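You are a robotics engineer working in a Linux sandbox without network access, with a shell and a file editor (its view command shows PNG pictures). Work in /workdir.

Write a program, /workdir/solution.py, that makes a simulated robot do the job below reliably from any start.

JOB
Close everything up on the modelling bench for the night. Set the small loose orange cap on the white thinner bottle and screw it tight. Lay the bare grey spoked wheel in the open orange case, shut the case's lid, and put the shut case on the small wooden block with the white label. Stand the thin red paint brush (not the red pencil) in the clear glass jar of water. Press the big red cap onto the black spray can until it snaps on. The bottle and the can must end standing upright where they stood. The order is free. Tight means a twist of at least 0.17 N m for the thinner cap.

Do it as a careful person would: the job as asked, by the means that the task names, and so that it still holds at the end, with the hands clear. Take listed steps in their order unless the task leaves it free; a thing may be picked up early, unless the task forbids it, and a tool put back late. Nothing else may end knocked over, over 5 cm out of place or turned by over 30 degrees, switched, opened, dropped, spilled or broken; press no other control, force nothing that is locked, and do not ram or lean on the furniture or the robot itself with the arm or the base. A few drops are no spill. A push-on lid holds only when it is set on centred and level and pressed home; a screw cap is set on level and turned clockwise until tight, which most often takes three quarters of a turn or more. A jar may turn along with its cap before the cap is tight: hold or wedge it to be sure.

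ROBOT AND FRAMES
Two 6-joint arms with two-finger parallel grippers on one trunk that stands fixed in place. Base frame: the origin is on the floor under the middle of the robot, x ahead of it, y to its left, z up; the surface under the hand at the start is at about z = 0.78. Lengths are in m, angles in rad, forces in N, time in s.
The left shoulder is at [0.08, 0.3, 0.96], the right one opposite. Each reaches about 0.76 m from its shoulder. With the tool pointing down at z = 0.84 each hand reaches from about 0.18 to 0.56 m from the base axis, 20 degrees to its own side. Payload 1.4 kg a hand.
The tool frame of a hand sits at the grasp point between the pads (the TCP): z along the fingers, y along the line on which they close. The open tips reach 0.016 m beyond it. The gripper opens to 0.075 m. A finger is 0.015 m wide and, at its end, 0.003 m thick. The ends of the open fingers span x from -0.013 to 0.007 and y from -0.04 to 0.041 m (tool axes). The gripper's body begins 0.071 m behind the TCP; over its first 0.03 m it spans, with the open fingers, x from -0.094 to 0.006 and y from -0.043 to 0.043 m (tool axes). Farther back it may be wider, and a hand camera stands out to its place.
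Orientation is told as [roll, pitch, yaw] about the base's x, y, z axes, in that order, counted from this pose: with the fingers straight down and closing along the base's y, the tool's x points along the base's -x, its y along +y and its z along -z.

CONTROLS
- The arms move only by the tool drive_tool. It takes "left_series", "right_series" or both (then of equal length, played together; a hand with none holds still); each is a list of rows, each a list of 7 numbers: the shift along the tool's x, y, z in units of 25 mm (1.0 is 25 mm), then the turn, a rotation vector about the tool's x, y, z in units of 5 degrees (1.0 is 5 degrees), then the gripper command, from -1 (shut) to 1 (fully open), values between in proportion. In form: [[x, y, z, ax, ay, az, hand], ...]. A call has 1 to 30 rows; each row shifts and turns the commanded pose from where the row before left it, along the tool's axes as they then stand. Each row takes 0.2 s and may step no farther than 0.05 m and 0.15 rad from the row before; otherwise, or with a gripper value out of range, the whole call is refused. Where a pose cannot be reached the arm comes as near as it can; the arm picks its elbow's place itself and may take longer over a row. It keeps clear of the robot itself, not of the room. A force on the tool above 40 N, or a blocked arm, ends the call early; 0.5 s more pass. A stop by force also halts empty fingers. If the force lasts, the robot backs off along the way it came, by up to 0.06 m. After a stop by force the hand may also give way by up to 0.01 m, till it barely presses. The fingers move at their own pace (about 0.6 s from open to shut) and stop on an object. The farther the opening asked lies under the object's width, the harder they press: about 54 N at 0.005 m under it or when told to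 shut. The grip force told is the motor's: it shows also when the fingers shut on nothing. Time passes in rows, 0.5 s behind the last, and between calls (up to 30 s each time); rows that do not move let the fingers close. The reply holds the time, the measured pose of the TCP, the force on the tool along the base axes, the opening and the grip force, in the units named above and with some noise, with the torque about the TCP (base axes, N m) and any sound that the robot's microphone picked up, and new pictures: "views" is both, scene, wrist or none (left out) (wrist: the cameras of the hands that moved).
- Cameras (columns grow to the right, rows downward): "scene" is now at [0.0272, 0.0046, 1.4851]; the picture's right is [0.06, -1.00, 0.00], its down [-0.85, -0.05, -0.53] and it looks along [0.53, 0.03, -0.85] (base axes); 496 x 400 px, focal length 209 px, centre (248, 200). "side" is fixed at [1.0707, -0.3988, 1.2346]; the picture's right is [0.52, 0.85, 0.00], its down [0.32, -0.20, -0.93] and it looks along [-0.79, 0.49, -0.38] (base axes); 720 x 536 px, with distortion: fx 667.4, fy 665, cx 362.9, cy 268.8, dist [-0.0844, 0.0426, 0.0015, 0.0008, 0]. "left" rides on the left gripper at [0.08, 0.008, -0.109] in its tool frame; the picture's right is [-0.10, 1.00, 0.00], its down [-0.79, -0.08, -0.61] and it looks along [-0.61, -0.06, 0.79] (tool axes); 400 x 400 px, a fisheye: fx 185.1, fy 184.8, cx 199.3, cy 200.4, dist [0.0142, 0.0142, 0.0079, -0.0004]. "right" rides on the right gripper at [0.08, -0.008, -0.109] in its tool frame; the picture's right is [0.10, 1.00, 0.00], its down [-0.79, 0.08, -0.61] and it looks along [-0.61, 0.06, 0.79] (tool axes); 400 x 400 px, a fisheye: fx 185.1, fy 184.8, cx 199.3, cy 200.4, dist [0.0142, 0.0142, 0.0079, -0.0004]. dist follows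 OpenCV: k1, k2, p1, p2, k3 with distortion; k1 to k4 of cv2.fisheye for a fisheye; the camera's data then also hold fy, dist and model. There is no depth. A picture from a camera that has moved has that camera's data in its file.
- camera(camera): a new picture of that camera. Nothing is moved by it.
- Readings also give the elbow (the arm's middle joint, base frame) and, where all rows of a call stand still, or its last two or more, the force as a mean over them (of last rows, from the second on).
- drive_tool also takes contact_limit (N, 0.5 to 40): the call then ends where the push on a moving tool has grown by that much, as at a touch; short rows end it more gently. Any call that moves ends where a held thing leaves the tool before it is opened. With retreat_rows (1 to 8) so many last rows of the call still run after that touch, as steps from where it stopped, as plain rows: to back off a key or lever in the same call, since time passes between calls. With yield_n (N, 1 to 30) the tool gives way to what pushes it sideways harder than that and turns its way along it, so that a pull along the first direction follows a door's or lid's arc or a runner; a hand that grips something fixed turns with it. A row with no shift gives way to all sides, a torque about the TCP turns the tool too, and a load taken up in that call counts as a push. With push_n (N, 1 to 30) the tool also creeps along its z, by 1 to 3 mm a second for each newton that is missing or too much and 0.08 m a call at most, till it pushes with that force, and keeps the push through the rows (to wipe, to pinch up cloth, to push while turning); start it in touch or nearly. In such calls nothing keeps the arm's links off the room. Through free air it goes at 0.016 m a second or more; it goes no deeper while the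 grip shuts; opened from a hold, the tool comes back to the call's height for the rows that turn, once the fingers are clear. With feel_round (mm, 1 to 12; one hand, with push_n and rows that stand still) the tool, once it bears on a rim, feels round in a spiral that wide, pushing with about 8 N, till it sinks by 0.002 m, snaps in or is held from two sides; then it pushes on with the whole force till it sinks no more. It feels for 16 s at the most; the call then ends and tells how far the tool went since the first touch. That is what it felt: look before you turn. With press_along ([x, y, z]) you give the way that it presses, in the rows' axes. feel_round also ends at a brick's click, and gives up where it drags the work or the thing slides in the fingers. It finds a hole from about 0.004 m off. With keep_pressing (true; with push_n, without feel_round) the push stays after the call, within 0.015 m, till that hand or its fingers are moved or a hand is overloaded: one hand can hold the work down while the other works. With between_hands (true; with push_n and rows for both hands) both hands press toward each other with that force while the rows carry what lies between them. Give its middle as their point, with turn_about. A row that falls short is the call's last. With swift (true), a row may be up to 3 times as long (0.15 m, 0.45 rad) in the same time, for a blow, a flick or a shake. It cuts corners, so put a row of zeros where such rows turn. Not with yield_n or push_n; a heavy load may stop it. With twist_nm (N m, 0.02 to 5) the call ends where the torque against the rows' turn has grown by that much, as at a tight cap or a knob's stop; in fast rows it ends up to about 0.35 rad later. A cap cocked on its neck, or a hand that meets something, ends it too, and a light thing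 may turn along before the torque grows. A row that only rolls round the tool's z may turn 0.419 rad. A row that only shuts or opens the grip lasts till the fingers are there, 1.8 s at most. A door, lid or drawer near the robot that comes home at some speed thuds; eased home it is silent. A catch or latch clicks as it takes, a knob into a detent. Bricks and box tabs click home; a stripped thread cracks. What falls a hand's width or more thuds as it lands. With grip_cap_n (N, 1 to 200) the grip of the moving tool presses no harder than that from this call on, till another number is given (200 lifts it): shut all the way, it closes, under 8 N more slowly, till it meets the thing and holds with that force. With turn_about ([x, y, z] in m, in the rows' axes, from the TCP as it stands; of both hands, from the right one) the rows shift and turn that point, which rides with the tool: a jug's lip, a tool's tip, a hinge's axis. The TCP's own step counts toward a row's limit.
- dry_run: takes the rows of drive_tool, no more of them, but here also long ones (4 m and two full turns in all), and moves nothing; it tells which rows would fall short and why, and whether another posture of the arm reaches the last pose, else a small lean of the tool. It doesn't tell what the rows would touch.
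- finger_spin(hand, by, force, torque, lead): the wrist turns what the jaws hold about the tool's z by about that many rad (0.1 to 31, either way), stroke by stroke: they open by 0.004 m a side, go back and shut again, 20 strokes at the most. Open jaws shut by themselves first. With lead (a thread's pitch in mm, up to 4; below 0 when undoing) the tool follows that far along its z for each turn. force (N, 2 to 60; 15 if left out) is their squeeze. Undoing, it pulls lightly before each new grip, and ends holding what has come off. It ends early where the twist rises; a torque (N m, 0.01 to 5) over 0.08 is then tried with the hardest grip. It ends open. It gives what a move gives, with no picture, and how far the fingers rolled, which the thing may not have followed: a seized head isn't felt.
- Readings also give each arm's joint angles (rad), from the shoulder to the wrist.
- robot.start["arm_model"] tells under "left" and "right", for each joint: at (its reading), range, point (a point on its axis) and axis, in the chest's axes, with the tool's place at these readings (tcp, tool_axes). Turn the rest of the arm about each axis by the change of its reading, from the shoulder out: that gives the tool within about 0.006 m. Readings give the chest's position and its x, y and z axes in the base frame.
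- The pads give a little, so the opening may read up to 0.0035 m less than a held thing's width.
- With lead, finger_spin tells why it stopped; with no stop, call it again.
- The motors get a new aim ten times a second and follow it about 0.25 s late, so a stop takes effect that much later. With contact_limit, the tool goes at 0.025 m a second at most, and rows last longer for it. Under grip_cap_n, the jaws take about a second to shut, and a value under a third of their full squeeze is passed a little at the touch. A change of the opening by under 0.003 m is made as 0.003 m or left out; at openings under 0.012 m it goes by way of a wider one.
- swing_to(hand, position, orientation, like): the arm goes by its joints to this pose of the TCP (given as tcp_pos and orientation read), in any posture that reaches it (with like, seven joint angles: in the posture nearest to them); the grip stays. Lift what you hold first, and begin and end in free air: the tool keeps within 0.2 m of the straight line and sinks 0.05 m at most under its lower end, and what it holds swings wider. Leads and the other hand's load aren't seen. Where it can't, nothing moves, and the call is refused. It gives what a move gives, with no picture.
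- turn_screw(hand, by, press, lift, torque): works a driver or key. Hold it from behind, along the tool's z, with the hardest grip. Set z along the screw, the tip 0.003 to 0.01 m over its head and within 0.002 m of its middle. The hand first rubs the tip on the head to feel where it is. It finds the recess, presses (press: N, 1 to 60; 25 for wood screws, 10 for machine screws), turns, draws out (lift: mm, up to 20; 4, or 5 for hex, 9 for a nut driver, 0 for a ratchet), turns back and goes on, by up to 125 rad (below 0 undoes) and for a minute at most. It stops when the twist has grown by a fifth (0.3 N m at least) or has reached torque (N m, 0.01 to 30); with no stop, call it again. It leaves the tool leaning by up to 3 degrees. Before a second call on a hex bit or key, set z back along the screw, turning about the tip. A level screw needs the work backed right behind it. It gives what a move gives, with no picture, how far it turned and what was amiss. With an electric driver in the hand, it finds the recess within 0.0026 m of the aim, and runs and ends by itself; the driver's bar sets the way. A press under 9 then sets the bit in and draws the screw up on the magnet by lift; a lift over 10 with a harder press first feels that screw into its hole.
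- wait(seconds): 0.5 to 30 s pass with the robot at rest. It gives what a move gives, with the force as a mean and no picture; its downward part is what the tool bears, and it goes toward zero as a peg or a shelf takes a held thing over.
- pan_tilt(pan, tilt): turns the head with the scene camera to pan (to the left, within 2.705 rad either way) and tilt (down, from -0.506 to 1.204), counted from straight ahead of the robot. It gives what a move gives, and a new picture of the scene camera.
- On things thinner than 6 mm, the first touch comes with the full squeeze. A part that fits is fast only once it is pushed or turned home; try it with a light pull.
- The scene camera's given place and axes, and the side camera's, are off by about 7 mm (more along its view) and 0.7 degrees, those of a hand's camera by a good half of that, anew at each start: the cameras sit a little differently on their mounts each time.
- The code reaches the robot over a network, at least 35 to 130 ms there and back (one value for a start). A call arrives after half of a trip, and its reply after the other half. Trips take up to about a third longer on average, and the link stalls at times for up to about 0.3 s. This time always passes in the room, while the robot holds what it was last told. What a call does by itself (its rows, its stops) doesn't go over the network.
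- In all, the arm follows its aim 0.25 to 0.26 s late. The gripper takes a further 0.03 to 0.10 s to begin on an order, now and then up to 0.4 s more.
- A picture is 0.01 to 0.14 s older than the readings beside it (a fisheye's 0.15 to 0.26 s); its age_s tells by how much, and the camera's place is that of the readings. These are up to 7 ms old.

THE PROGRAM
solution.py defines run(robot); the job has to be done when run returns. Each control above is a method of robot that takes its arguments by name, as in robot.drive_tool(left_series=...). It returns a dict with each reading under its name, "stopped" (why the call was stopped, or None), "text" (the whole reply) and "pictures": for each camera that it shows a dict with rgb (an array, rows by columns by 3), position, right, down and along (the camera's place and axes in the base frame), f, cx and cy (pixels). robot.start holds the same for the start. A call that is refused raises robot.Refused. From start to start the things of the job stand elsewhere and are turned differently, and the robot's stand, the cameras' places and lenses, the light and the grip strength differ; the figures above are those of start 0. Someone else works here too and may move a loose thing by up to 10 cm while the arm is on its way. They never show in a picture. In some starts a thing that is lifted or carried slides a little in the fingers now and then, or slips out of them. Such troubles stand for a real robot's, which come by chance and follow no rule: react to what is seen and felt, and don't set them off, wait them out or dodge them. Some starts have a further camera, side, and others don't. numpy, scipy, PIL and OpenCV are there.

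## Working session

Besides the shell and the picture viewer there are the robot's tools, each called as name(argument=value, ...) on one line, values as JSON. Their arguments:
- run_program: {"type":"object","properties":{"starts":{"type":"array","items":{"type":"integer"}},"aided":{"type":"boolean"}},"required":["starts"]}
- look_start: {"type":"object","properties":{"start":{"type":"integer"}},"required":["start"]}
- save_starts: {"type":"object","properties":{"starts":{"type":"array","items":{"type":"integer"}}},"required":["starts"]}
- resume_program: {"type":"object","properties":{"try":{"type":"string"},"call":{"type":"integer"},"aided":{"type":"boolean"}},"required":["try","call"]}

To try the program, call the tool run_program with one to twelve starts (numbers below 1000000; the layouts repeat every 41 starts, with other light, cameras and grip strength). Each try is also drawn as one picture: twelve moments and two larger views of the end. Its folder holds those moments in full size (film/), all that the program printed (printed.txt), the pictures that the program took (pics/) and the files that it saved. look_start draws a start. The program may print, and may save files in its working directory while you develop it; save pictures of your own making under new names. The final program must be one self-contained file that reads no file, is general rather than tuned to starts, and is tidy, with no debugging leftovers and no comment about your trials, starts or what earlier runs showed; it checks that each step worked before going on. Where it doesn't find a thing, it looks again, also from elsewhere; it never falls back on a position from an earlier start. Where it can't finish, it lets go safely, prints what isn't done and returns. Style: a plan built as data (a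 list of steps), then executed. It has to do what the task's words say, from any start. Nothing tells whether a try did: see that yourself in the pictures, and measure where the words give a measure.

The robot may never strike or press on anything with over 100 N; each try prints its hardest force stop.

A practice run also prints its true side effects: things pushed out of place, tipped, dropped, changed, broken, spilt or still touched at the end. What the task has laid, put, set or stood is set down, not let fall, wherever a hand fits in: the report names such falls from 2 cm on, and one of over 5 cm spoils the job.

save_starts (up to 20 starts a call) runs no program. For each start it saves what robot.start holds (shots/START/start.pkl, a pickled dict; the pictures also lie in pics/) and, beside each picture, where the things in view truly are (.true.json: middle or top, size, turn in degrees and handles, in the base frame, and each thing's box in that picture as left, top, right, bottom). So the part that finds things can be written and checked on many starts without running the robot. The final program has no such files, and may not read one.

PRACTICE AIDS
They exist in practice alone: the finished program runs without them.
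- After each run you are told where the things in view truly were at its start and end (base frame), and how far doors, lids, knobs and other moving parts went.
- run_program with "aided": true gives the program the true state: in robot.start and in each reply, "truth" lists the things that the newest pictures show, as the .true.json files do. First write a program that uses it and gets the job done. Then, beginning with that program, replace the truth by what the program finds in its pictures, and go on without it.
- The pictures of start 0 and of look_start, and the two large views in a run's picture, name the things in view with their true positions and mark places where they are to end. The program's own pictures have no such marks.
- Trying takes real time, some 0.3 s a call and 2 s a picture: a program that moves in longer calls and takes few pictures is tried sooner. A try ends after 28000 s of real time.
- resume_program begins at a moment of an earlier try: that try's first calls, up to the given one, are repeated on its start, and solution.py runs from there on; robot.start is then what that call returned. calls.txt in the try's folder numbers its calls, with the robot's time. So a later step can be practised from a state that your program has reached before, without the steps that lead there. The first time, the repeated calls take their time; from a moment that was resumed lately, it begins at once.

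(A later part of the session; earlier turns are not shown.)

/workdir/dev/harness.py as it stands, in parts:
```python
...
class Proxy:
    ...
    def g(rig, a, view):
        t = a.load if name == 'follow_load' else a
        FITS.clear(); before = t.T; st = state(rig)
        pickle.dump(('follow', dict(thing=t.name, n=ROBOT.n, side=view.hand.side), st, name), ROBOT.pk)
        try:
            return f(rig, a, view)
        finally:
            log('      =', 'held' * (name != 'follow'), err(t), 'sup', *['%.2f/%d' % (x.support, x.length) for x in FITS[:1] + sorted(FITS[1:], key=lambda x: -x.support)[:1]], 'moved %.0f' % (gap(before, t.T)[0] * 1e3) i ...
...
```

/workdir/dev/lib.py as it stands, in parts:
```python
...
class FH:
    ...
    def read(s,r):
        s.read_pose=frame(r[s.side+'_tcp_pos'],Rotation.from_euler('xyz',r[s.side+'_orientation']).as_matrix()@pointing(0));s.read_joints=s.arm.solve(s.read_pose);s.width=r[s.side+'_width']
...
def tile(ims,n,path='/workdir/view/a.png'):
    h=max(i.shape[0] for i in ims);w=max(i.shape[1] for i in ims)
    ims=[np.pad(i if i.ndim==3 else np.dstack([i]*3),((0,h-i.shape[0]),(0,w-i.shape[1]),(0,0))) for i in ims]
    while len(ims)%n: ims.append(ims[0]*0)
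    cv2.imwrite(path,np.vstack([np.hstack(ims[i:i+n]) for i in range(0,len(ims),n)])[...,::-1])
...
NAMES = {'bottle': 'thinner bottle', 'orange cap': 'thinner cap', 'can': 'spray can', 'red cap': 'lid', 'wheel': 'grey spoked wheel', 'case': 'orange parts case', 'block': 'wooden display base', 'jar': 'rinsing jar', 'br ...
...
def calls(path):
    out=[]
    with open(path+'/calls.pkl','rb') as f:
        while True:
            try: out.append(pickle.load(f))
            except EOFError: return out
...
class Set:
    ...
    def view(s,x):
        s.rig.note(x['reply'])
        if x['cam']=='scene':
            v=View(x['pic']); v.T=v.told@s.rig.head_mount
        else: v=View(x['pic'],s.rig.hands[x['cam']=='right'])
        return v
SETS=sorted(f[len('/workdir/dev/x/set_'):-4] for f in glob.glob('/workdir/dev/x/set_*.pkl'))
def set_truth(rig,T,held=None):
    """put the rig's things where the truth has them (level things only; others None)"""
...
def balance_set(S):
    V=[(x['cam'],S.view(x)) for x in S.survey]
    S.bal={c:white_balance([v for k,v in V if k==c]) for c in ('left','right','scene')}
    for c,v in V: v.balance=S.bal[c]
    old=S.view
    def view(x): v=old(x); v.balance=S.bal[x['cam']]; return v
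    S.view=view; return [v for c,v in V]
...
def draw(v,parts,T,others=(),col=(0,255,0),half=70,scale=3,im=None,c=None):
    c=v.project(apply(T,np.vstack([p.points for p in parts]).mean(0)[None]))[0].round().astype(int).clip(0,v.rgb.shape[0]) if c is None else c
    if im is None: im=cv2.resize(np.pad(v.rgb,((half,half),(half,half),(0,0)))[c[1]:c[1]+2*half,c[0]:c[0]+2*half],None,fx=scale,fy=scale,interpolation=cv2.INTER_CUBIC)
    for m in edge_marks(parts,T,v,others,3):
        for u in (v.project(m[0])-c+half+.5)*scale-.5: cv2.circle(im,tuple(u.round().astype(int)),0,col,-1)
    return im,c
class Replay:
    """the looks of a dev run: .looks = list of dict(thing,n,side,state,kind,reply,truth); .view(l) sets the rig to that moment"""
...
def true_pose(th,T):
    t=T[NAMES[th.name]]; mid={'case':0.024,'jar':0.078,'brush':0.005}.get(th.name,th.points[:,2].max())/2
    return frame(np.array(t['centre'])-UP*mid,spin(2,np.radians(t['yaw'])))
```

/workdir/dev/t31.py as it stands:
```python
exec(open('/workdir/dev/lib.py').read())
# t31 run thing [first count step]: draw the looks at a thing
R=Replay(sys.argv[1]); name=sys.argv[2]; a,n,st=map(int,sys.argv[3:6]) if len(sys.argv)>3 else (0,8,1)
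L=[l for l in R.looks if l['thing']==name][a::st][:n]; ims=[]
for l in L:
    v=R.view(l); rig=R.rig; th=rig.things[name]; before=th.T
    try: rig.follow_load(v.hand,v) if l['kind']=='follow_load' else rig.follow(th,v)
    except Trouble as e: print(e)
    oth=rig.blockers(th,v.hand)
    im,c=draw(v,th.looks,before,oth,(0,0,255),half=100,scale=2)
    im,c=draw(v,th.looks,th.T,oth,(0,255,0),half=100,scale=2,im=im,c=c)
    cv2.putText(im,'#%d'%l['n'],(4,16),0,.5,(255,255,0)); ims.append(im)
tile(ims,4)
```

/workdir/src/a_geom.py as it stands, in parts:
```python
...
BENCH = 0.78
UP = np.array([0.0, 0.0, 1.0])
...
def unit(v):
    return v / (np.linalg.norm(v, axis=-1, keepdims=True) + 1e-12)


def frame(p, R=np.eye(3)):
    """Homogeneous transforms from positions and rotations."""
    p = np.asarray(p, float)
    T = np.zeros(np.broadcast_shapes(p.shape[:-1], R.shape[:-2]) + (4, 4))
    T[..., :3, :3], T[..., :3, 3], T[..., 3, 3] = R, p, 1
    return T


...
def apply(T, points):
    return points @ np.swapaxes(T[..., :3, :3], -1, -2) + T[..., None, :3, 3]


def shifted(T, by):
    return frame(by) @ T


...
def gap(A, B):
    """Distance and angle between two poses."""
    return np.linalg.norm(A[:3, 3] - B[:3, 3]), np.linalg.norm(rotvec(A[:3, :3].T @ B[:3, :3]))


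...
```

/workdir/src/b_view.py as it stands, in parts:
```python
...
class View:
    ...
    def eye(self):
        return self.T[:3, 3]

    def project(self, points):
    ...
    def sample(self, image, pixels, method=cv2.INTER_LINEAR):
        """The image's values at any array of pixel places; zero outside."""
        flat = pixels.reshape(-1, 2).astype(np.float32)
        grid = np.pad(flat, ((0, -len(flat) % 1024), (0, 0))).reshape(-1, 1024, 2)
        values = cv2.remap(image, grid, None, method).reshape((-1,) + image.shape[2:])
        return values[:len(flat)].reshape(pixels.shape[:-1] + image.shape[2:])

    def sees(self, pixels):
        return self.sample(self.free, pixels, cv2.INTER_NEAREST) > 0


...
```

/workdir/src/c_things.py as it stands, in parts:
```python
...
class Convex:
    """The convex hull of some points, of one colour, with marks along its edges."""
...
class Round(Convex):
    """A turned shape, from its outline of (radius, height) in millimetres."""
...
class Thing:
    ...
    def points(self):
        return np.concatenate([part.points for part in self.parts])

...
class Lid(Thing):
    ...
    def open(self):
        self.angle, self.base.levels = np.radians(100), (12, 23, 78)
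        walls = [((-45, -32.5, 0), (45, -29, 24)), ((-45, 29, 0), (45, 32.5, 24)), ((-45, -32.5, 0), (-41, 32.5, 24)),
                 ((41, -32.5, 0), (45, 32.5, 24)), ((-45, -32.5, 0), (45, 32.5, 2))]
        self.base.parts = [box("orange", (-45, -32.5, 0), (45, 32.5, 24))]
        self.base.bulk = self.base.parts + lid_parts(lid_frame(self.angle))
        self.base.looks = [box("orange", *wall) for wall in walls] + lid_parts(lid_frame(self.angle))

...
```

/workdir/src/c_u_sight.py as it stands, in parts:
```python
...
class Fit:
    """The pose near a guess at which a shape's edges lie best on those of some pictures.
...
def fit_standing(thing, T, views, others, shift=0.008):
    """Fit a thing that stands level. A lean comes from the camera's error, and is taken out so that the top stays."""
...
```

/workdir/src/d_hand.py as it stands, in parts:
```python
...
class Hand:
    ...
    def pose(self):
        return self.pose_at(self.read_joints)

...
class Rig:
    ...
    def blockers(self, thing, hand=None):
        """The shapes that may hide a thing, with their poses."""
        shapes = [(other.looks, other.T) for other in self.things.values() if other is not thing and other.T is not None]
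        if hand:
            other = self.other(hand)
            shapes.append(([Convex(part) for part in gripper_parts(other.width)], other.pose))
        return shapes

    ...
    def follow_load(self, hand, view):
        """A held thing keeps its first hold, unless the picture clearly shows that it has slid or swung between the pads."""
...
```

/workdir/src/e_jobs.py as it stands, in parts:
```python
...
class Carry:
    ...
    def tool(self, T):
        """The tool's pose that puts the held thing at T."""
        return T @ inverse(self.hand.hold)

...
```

View /workdir/view/a.png

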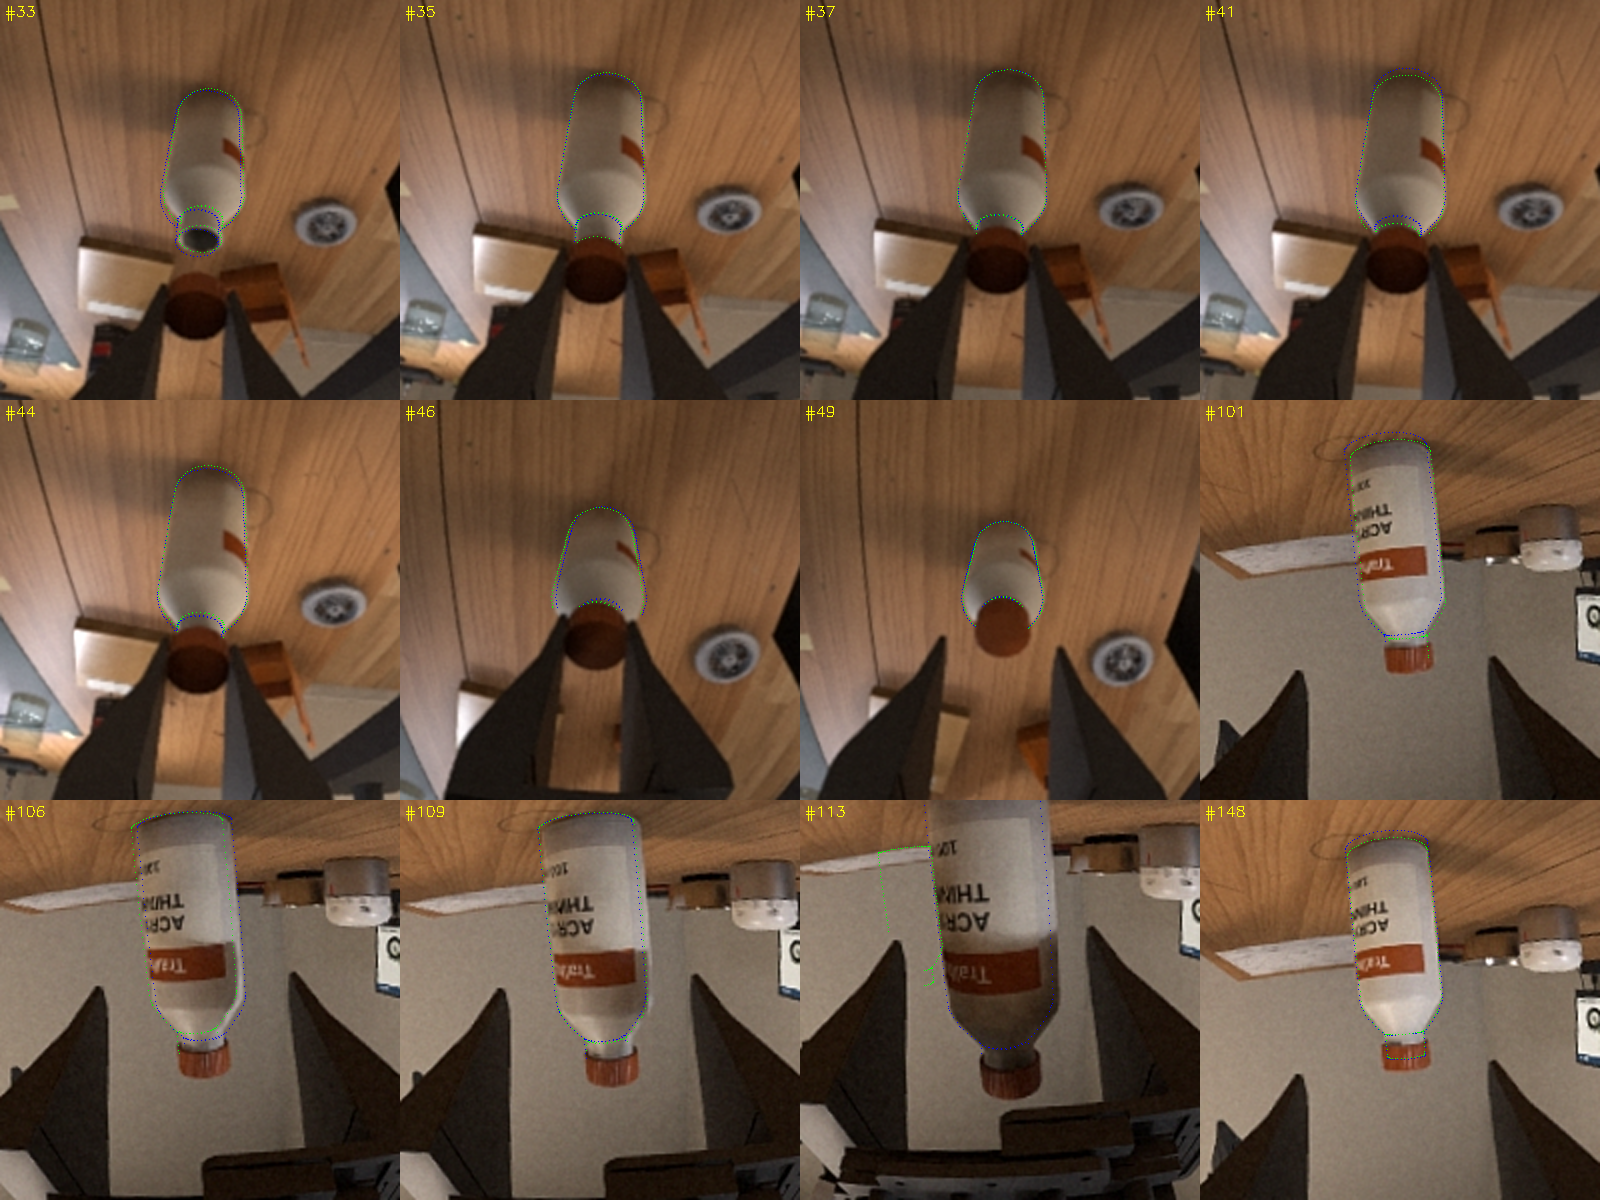

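```bash
cd /workdir; python3 dev/t31.py 023_start0 can 0 4 2; cp view/a.png view/b.png; python3 dev/t31.py 023_start0 "red cap" 2 4 1; python3 -c "
import cv2,numpy as np
cv2.imwrite('view/a.png',np.vstack([cv2.imread('view/b.png'),cv2.imread('view/a.png')]))"; grep -n -B12 -A3 -m3 -i 'moved\|NoWay\|brush' runs/021_start36/log.txt | tail -0; python3 - <<'EOF'
exec(open('/workdir/dev/lib.py').read())
C=calls('/workdir/runs/021_start36'); last=None
for i,(name,k,r,tag) in enumerate(C):
    for t in r.get('truth') or []:
        if t['name']=='red paint brush':
            if last is None or np.linalg.norm(np.array(t['centre'])-last)>0.01: print(i,r['t'],t['centre'],t['yaw'],'L',r['left_tcp_pos'],'R',r['right_tcp_pos'],'prev',prev if last is not None else '')
            last=np.array(t['centre']); prev=(i,r['t'],r['left_tcp_pos'])
EOF
```

```text
0 0.0 [0.317, 0.123, 0.783] -119.0 L [0.3047, 0.3021, 0.8839] R [0.3973, -0.303, 0.8829] prev 
147 249.5 [0.396, 0.061, 0.782] -119.0 L [0.3275, 0.1471, 0.8155] R [0.2395, -0.598, 1.0238] prev (146, 247.9, [0.328, 0.1483, 0.8482])
158 263.9 [0.397, 0.061, 0.795] -119.0 L [0.4095, 0.0847, 0.8086] R [0.2394, -0.5979, 1.0236] prev (157, 262.5, [0.4078, 0.0848, 0.7956])
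160 266.0 [0.398, 0.061, 0.827] -119.0 L [0.4102, 0.0841, 0.8414] R [0.2394, -0.5979, 1.0235] prev (159, 264.9, [0.4095, 0.0847, 0.8085])
161 270.5 [0.711, 0.161, 0.968] -172.0 L [0.7095, 0.1589, 0.9998] R [0.2394, -0.5979, 1.0234] prev (160, 266.0, [0.4102, 0.0841, 0.8414])
165 276.8 [0.673, 0.152, 0.869] -173.0 L [0.6728, 0.1492, 0.8995] R [0.2394, -0.5979, 1.0233] prev (164, 273.2, [0.7094, 0.1563, 0.9985])
166 278.3 [0.681, 0.154, 0.856] -173.0 L [0.6723, 0.1494, 0.8982] R [0.2394, -0.5979, 1.0233] prev (165, 276.8, [0.6728, 0.1492, 0.8995])Traceback (most recent call last):
  File "<stdin>", line 7, in <module>
KeyError: 't'
```

View /workdir/view/a.png

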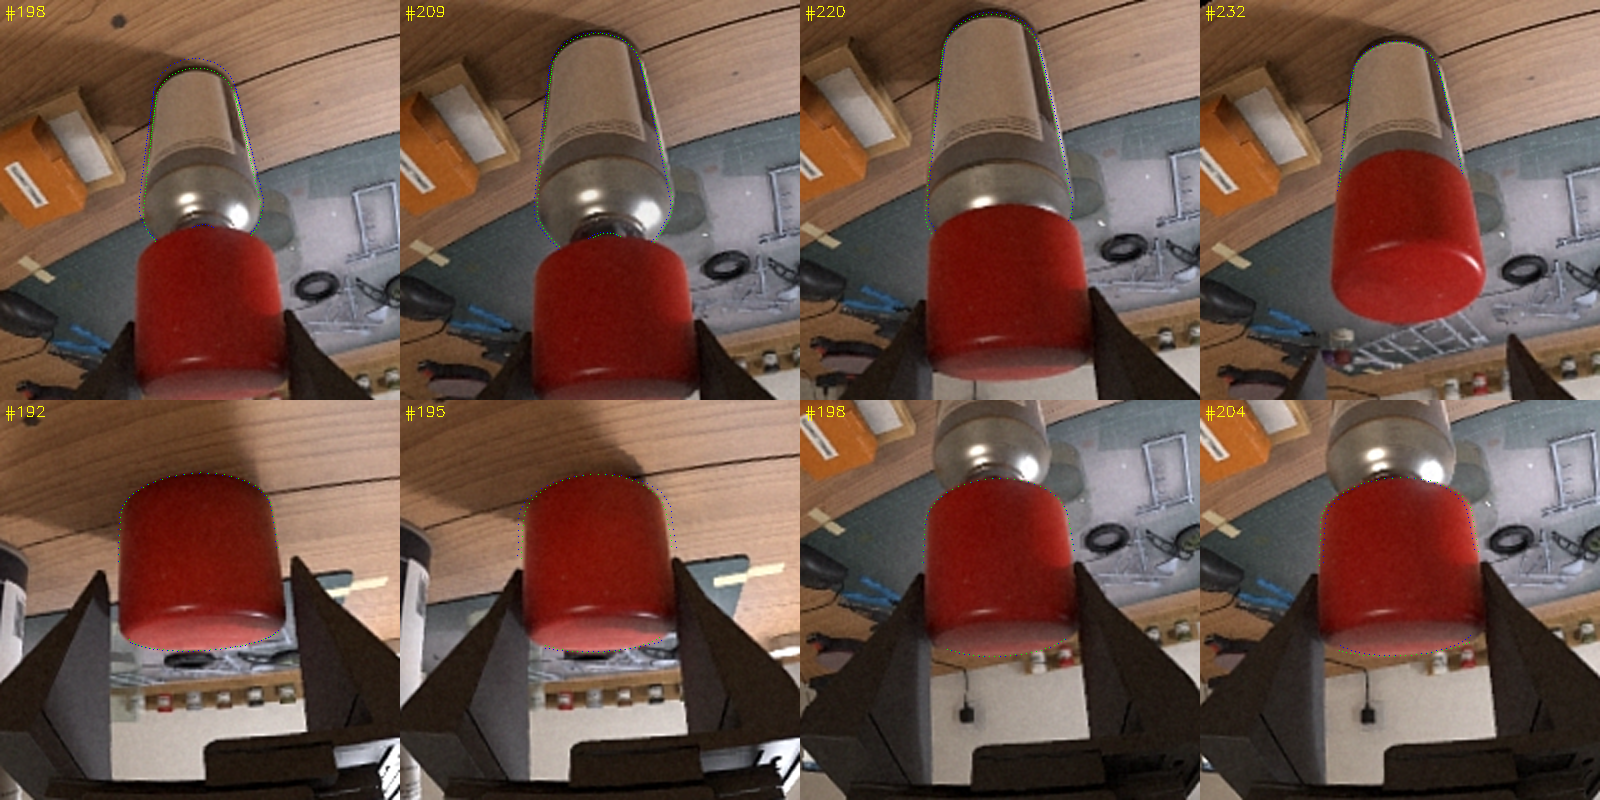

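```bash
cd /workdir
cat > dev/t32.py <<'EOF'
exec(open('/workdir/dev/lib.py').read())
rows=[]
for name,r,H in (('can',0.033,0.18),('bottle',0.022,0.12)):
    ims=[]
    for run in SETS[:10]:
        S=Set(run); best=[]
        for x in S.shots:
            if x['cam']=='scene': continue
            t=x['truth'].get(NAMES[name])
            if not t: continue
            v=S.view(x); c=np.array(t['centre']); d=v.eye-c
            horiz=np.hypot(*d[:2]); q=horiz/np.linalg.norm(d)**2
            if horiz>0.1 and v.sees(v.project(c+np.array([[0,0,-H/2],[0,0,H/2],[0,0,0]]))).all(): best.append((q,len(best),v,c))
        for q,_,v,c in sorted(best,key=lambda b:-b[0])[:1]:
            a=np.arctan2(*(v.eye-c)[1::-1])+np.linspace(-1.5,1.5,110); z=np.arange(H,-0.012,-0.0005)
            P=np.stack(np.broadcast_arrays(c[0]+r*np.cos(a),c[1]+r*np.sin(a),BENCH+z[:,None]),-1)
            im=np.clip(v.sample(v.rgb,v.project(P))*1.5,0,255).astype(np.uint8)
            for zz in range(0,int(H*1000),10):
                y=int(round((H-zz/1000)/.0005)); im[y,:6 if zz%50 else 16]=(0,255,0)
            ims.append(im)
    rows.append(np.hstack(ims))
tile(rows,1)
EOF
python3 dev/t32.py
```

```text
(no output)
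```

View /workdir/view/a.png

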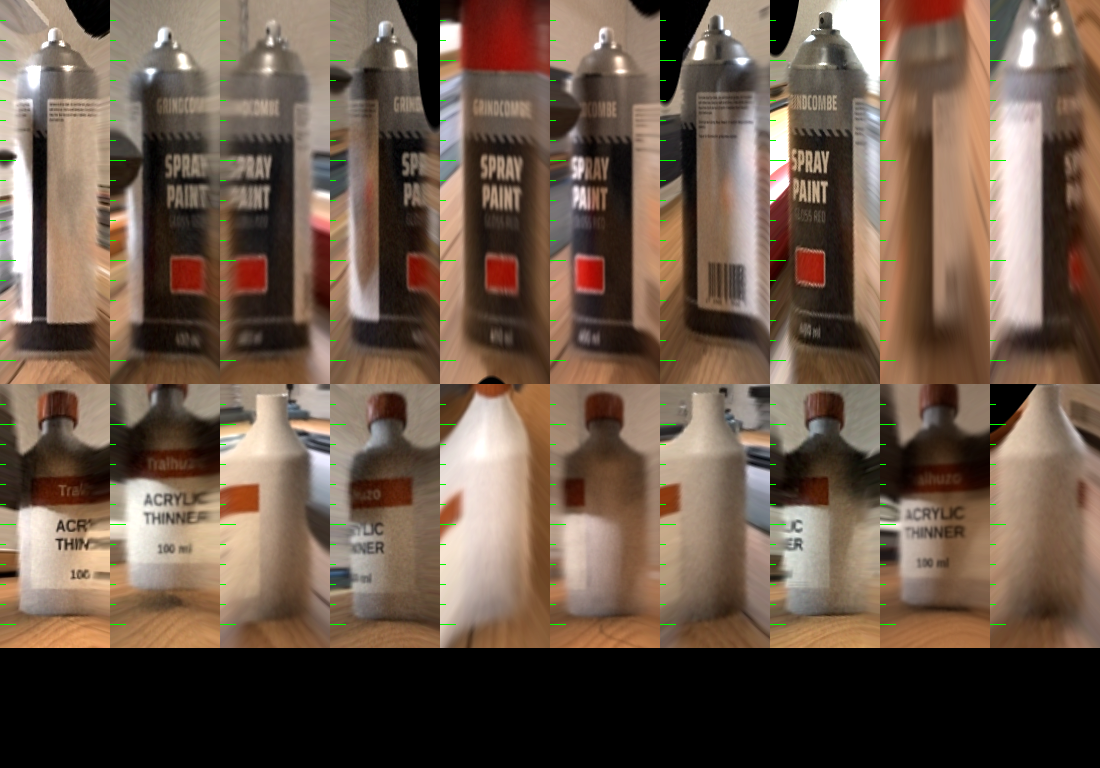

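```bash
cd /workdir; cat > dev/t33.py <<'EOF'
exec(open('/workdir/dev/lib.py').read())
# squeezed red cap
for run in ('023_start0','023_start15'):
    R=Replay(run); L=[l for l in R.looks if l['thing']=='red cap' and l['kind']=='follow_load'][:4]
    th=R.rig.things['red cap']; P=th.parts[0].points.copy()
    for sx,sy in ((1,1),(1,.95),(1.05,.95),(1,.93),(1.04,.93),(1.07,.93),(1.0,.91),(1.05,.91),(1.09,.91)):
        out=[]
        for l in L:
            v=R.view(l); th.looks=[Convex(P*[sx,sy,1],'red')]; g=v.hand.pose@v.hand.first_hold
            R.rig.follow_load(v.hand,v); f=Fit(th.looks,th.T,np.eye(6)*1e-5,[v],R.rig.blockers(th))
            out.append('%.2f %s %.0f'%(f.support,((th.place-g[:3,3])*1e3).round().astype(int),np.degrees(gap(g,th.T)[1])))
        print(sx,sy,'w%.1f'%(v.hand.width*1e3),' | '.join(out))
EOF
python3 dev/t33.py
```

```text
1 1 w64.3 0.89 [ 9 -2 -3] 7 | 0.88 [ 8 -4 -4] 7 | 0.95 [ 1 -1  0] 1 | 0.96 [0 0 0] 0
1 0.95 w64.3 0.93 [ 4 -1 -2] 4 | 0.94 [ 4 -2 -2] 3 | 0.94 [-4  1  3] 3 | 0.95 [-4  2  2] 3
1.05 0.95 w64.3 0.95 [ 5 -1 -2] 2 | 0.95 [ 4 -2 -2] 2 | 0.94 [-4  1  3] 4 | 0.94 [-4  2  2] 4
1 0.93 w64.3 0.96 [ 2 -1 -1] 2 | 0.95 [ 2 -1 -1] 2 | 0.92 [-6  2  4] 4 | 0.92 [-6  3  3] 5
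1.04 0.93 w64.3 0.96 [ 3 -1 -1] 1 | 0.95 [ 2 -1 -1] 1 | 0.92 [-5  2  4] 5 | 0.92 [-6  2  3] 5
1.07 0.93 w64.3 0.96 [ 3 -1 -1] 0 | 0.95 [ 2 -1 -1] 0 | 0.92 [-5  2  4] 6 | 0.92 [-5  2  3] 6
1.0 0.91 w64.3 0.96 [0 0 0] 1 | 0.95 [0 0 0] 0 | 0.90 [-8  3  5] 6 | 0.90 [-8  3  4] 6
1.05 0.91 w64.3 0.96 [1 0 0] 1 | 0.95 [0 0 0] 1 | 0.89 [-7  3  5] 7 | 0.90 [-8  3  4] 7
1.09 0.91 w64.3 0.96 [1 0 0] 2 | 0.95 [1 0 0] 2 | 0.90 [-7  3  5] 7 | 0.90 [-7  3  4] 7
1 1 w65.3 0.87 [ 8 -4 -3] 7 | 0.85 [ 6 -5 -4] 7 | 0.93 [0 0 0] 1 | 0.93 [0 0 0] 0
1 0.95 w65.3 0.93 [ 4 -2 -2] 4 | 0.90 [ 3 -2 -2] 3 | 0.91 [-3  2  2] 3 | 0.90 [-4  2  2] 3
1.05 0.95 w65.3 0.94 [ 5 -2 -2] 2 | 0.91 [ 3 -3 -2] 2 | 0.90 [-3  2  2] 4 | 0.90 [-3  2  2] 4
1 0.93 w65.3 0.94 [ 2 -1 -1] 2 | 0.92 [ 1 -1 -1] 2 | 0.90 [-5  3  3] 4 | 0.89 [-5  4  2] 5
1.04 0.93 w65.3 0.95 [ 3 -2 -1] 1 | 0.92 [ 2 -1 -1] 1 | 0.89 [-5  3  4] 5 | 0.88 [-5  3  3] 5
1.07 0.93 w65.3 0.96 [ 3 -2 -1] 1 | 0.92 [ 2 -2 -1] 0 | 0.88 [-4  3  4] 6 | 0.88 [-5  3  3] 6
1.0 0.91 w65.3 0.96 [1 0 0] 1 | 0.93 [0 0 0] 0 | 0.88 [-6  4  4] 6 | 0.87 [-7  5  3] 6
1.05 0.91 w65.3 0.96 [ 1 -1  0] 0 | 0.93 [0 0 0] 1 | 0.87 [-6  4  5] 7 | 0.86 [-7  4  3] 7
1.09 0.91 w65.3 0.96 [ 1 -1  0] 1 | 0.92 [ 0 -1  0] 2 | 0.86 [-6  4  5] 7 | 0.85 [-6  4  4] 8
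```

```bash
cd /workdir; sed -n '/#192 /,/#233 /p' runs/023_start0/log.txt | grep '#' | cut -c1-120
```

```text
  #192 t408  l n2 p[542 261 815] F[1 0 1] w74.6 g0   pic
  #193 t411  l n3 p[542 261 815] F[-3  0  1] w59.2 g16   
  #194 t412  l n4 p[542 262 827] F[ 0 -1 -2] w58.8 g16   
  #195 t413  l n2 p[542 262 828] F[-1  0 -3] w58.8 g16   pic
  #196 t415  l n3 p[542 262 862] F[ 1  0 -2] w58.8 g16   
  #197 t419  l n14 p[ 525  148 1016] F[-10   3  -6] w58.8 g16   
  #198 t420  l n2 p[ 526  147 1013] F[-1  0  0] w58.8 g16   pic
  #199 t422  l n3 p[ 534  145 1000] F[-10   3  -3] w63.9 g23   
  #200 t423  l n2 p[535 142 998] F[ 6 -2  4] w64.3 g22   
  #201 t424  l n2 p[536 146 998] F[-8  3 -4] w64.3 g22   
  #202 t425  l n2 p[535 143 998] F[-5  1 -3] w64.3 g22   
  #203 t426  l n2 p[534 144 999] F[ 0  0 -2] w64.3 g22   
  #204 t427  l n2 p[534 144 999] F[ 0 -1 -1] w64.3 g23   pic
  #205 t428  l n3 p[538 141 993] F[ 6 -2  2] w64.3 g22   
  #206 t429  l n2 p[536 142 994] F[ 6 -2  3] w64.3 g22   
  #207 t430  l n2 p[536 142 994] F[-2  1 -1] w64.3 g22   
  #208 t431  l n2 p[538 142 998] F[-2  0  0] w64.3 g22   
  #209 t432  l n2 p[538 142 998] F[-2  0 -1] w64.3 g22   pic
  #210 t433  l n2 p[538 143 992] F[-1  0  0] w64.3 g22   
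  #211 t434  l n2 p[539 143 993] F[-1  0 -2] w64.3 g22   
  #212 t435  l n2 p[539 142 993] F[ 2 -2  1] w64.3 g22   
  #213 t436  l n2 p[538 142 994] F[-3  0 -1] w64.3 g22   
  #214 t437  l n2 p[538 142 994] F[-2  0 -2] w64.3 g22   pic
  #215 t438  l n3 p[538 141 976] F[10 -3  2] w64.3 g22   
  #216 t439  l n2 p[537 142 978] F[ 6 -2  1] w64.3 g22   
  #217 t440  l n2 p[536 142 979] F[-1  1  1] w64.3 g22   
  #218 t441  l n2 p[537 143 979] F[-1  0  2] w64.3 g22   
  #219 t442  l n2 p[538 142 976] F[ 1 -1  2] w64.3 g22   
  #220 t443  l n2 p[538 142 976] F[1 0 1] w64.3 g22   pic
  #221 t444  l n2 p[538 141 978] F[ 1  0 -1] w64.3 g22   
  #222 t445  l n2 p[539 141 979] F[-1  0 -1] w64.3 g22   
  #223 t446  l n2 p[538 140 981] F[ 4 -1  1] w64.3 g22   
  #224 t447  l n2 p[538 140 981] F[ 5 -1  1] w64.3 g22   pic
  #225 t449  l n7 p[533 141 964] F[3 0 4] w64.3 g22   
  #226 t450  l n4 p[533 143 964] F[-2  1  5] w64.3 g22   
  #227 t452  l n4 p[533 144 962] F[-6  2  7] w64.3 g22   
  #228 t453  l n4 p[532 144 961] F[ 0  0 14] w64.3 g23  snap 
  #229 t455  l n6 p[533 143 963] F[-7  2 -1] w64.3 g22   
  #230 t456  l n3 p[536 142 964] F[-4  1  0] w75.0 g0   
  #231 t458  l n6 p[ 537  141 1012] F[-7  2 -3] w75.0 g0   
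  #232 t459  l n2 p[ 537  141 1012] F[-6  2 -2] w75.0 g0   pic
  #233 t460  l n2 p[ 537  141 1012] F[-5  2 -3] w75.0 g0   
```

```bash
cd /workdir; cat > dev/t34.py <<'EOF'
exec(open('/workdir/dev/lib.py').read())
# shape variants on near views: support and error against the truth (split along / across the view)
name=sys.argv[1]; data=[]
for run in SETS:
    S=Set(run); balance_set(S); rig=S.rig; th=rig.things[name]; n=0
    for x in S.shots:
        if x['cam']=='scene' or x['tag']=='survey': continue
        try: set_truth(rig,x['truth'])
        except KeyError: continue
        if th.T is None: continue
        v=S.view(x); top=th.place+UP*th.points[:,2].max()
        capn={'can':'red cap','bottle':'orange cap'}[name]; c=np.array(x['truth'][NAMES[capn]]['centre'])
        if np.linalg.norm(v.tool[:3,3]-top)<0.09 and v.tool[2,3]>top[2] and c[2]>top[2]-0.0 and n<5:
            n+=1; cap=rig.things[capn]; cap.T=frame(c-UP*cap.points[:,2].max()/2); data.append((v,th.T,rig.blockers(th,v.hand),run))
print(len(data))
R=Round
V={'can':{'old':[R("dull",(33,0),(33,147),(28.5,155),(23.5,162),(16.5,167)),R("dull",(8,167),(8,179))],
 'a':[R("dull",(31,1),(33,4),(33,19)),R("dull",(33,19),(33,146)),R("dull",(32,146),(28.5,155),(23.5,162),(16.5,167)),R("dull",(8,167),(8,179))],
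 'b':[R("dull",(31,1),(33,4),(33,17)),R("dull",(33,17),(33,144)),R("dull",(32,144),(28.5,155),(23.5,162),(16.5,167)),R("dull",(8,167),(8,179))],
 'c':[R("dull",(32,0),(33,3),(33,17)),R("dull",(33,17),(33,129)),R("dull",(33,129),(33,144)),R("dull",(32,144),(28.5,155),(23.5,162),(16.5,167)),R("dull",(8,167),(8,179))],
 'd':[R("dull",(33,0),(33,16)),R("dull",(33,16),(33,144)),R("dull",(32,144),(28.5,155),(23.5,162),(16.5,167)),R("dull",(8,167),(8,179))],
 'e':[R("dull",(33,0),(33,16)),R("dull",(33,16),(33,147),(28.5,155),(23.5,162),(16.5,167)),R("dull",(8,167),(8,179))]},
 'bottle':{'old':[R("dull",(22,0),(22,85),(21.3,88),(19,93),(14.5,99),(11,103)),R("dull",(10.5,103),(10.5,116))],
 'a':[R("dull",(20,0),(22,3),(22,85),(21.3,88),(19,93),(14.5,99),(11,103)),R("dull",(10.5,103),(10.5,116))],
 'b':[R("dull",(19,0),(21,2),(22,5),(22,85),(21.3,88),(19,93),(14.5,99),(11,103)),R("dull",(10.5,103),(10.5,116))],
 'c':[R("dull",(20,0),(22,3),(22,83),(21.3,86),(19,91),(14.5,97),(11,101)),R("dull",(10.5,101),(10.5,116))],
 'd':[R("dull",(20,0),(22,3),(22,84),(11,101)),R("dull",(10.5,101),(10.5,116))],
 'e':[R("dull",(20,0),(22,3),(22,85),(21.3,88),(19,93),(14.5,99),(11,103)),R("dull",(11,103),(11,116))]}}[name]
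rng=np.random.default_rng(0); N=rng.normal(0,0.003,(len(data),3))*[1,1,0]
for k,looks in V.items():
    th.looks=looks; E=[]
    for (v,T,oth,run),n in zip(data,N):
        f=fit_standing(th,shifted(T,n),[v],oth); d=unit((T[:3,3]-v.eye)*[1,1,0]); e=(f.T[:3,3]-T[:3,3])*1e3
        E.append([e@d,e@np.cross(UP,d),e[2],f.support*100])
    E=np.array(E); print(k,'mean',E.mean(0).round(1),'sd',E.std(0).round(1),'worst',np.abs(E[:,:2]).max(0).round(1))
EOF
python3 dev/t34.py can; python3 dev/t34.py bottle
```

```text
25
old mean [ 6.3 -0.6 -3.3 46.5] sd [2.1 1.6 2.9 8. ] worst [10.   2.9]
a mean [ 5.5 -0.5 -3.4 43.7] sd [2.4 1.6 1.7 4. ] worst [9.6 2.8]
b mean [ 6.1 -0.5 -2.  43.2] sd [2.3 1.5 1.5 4.5] worst [10.8  2.6]
c mean [ 5.3 -0.5 -1.9 44.1] sd [2.2 1.5 1.4 3.2] worst [9.6 2.6]
d mean [ 6.1 -0.5 -2.1 43.3] sd [2.4 1.6 1.5 4.6] worst [10.8  2.6]
e mean [ 5.5 -0.7 -3.5 42.3] sd [2.3 1.6 2.7 6.3] worst [10.   2.7]
35
old mean [ 2.4  2.1 -2.3 54.9] sd [2.  1.5 1.6 9.7] worst [6.2 4.5]
a mean [ 1.4  2.1 -2.1 55.5] sd [ 1.7  1.5  1.4 10. ] worst [5.2 4.5]
b mean [ 1.2  2.1 -1.9 55.7] sd [ 1.6  1.5  1.4 10.2] worst [4.5 4.5]
c mean [ 0.9  2.1 -0.8 56. ] sd [ 1.6  1.5  1.3 10.3] worst [4.8 4.5]
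d mean [ 0.7  2.1  0.1 56.5] sd [ 1.6  1.5  1.3 10.4] worst [4.8 4.4]
e mean [ 1.7  2.2 -2.3 55.3] sd [1.8 1.5 1.4 9.9] worst [5.8 4.5]
```

```bash
cd /workdir; cat > dev/t35.py <<'EOF'
exec(open('/workdir/dev/lib.py').read())
ims=[]
for run,k in (('023_start0',0),('023_start0',3),('023_start15',0)):
    R=Replay(run); l=[l for l in R.looks if l['thing']=='can'][k]; v=R.view(l); th=R.rig.things['can']
    T=shifted(true_pose(th,l['truth']),np.array([-1,-1,0])*1e-3)
    looks=[Round("dull",(31,1),(33,4),(33,19)),Round("dull",(33,19),(33,146)),Round("dull",(32,146),(28.5,155),(23.5,162),(16.5,167)),Round("dull",(8,167),(8,179))]
    c=v.project(apply(T,np.array([[0,0,.11]])))[0].round().astype(int)
    im,c=draw(v,looks,T,R.rig.blockers(th,v.hand),(0,255,0),half=66,scale=4,c=c); ims.append(im)
tile(ims,3)
EOF
python3 dev/t35.py
```

```text
(no output)
```

View /workdir/view/a.png

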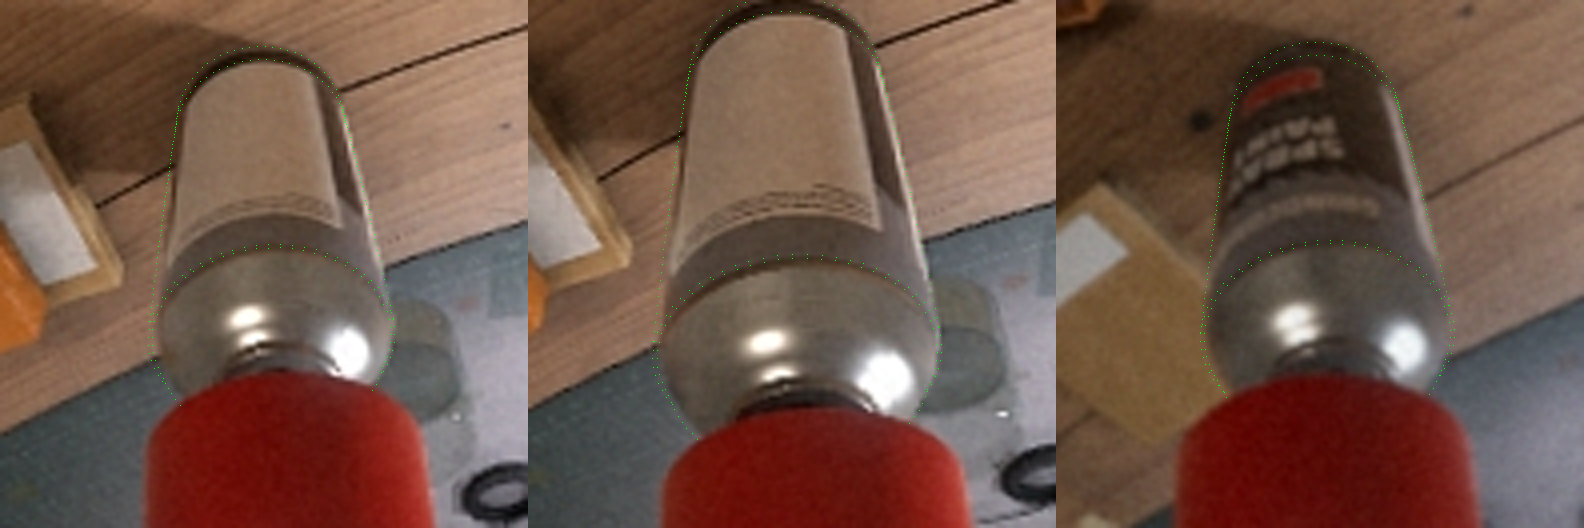

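```bash
cd /workdir; python3 - <<'EOF'
s=open('dev/t34.py').read()
s=s[:s.index('R=Round')]+'''R=Round
if name=='can':
    p=np.array([32,2,18,146,30,27,22,16.]); st=np.array([.5,2,2,1.5,1,1,1.5,1.5])
    mk=lambda p:[R("dull",(p[0],p[1]),(p[0],p[2])),R("dull",(p[0],p[2]),(p[0],p[3])),R("dull",(p[4],p[3]),(p[5],155),(p[6],162),(p[7],167)),R("dull",(8,167),(8,179))]
else:
    p=np.array([22,20,84,101,10.5,116.]); st=np.array([.3,1,1.5,1.5,.4,.7])
    mk=lambda p:[R("dull",(p[1],0),(p[0],4),(p[0],p[2]),(p[4]+.5,p[3])),R("dull",(p[4],p[3]),(p[4],p[5]))]
def ev(p):
    th.looks=mk(p); E=[]
    for (v,T,oth,run) in data[::1]:
        f=fit_standing(th,T,[v],oth,0.004); d=unit((T[:3,3]-v.eye)*[1,1,0]); e=(f.T[:3,3]-T[:3,3])*1e3
        E.append([e@d,e@np.cross(UP,d),e[2],f.support*100])
    E=np.array(E); return E[:,3].mean()-0.4*(E[:,0]**2).mean()-0.2*(E[:,2]**2).mean(),E
best,E=ev(p); t0=time.time()
for it in range(3):
    for i in range(len(p)):
        for sg in (1,-1):
            q=p.copy(); q[i]+=sg*st[i]; sc,E2=ev(q)
            if sc>best+0.05: best,p,E=sc,q,E2; break
    print(p,'%.1f'%best,'mean',E.mean(0).round(1),'sd',E.std(0).round(1),'%.0fs'%(time.time()-t0),flush=True)
'''
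open('dev/t36.py','w').write(s)
EOF
python3 dev/t36.py can & python3 dev/t36.py bottle > /tmp/b.txt; wait; cat /tmp/b.txt
```

```text
25
[ 31.5   4.   16.  147.5  31.   26.   22.   14.5] 44.4 mean [ 0.2 -0.6 -0.8 45.6] sd [1.2 1.6 1.6 4.3] 12s
[ 31.5   6.   14.  147.5  31.   26.   20.5  13. ] 45.1 mean [-0.  -0.5 -0.5 46.1] sd [1.1 1.6 1.4 5. ] 24s
[ 31.5   8.   12.  147.5  31.   26.   20.5  13. ] 46.1 mean [-0.  -0.5 -0.5 47. ] sd [1.  1.6 1.4 5.6] 37s
35
[ 22.   20.   84.  102.5  10.1 115.3] 56.5 mean [ 0.5  2.1  0.2 57.6] sd [ 1.3  1.5  1.2 10.6] 8s
[ 22.   19.   84.  102.5   9.7 115.3] 56.7 mean [-0.1  2.   0.5 57.6] sd [ 1.2  1.5  1.2 10.7] 16s
[ 22.   20.   84.  104.    9.7 115.3] 57.2 mean [ 0.2  2.   0.1 58.1] sd [ 1.2  1.5  1.1 10.6] 23s
```

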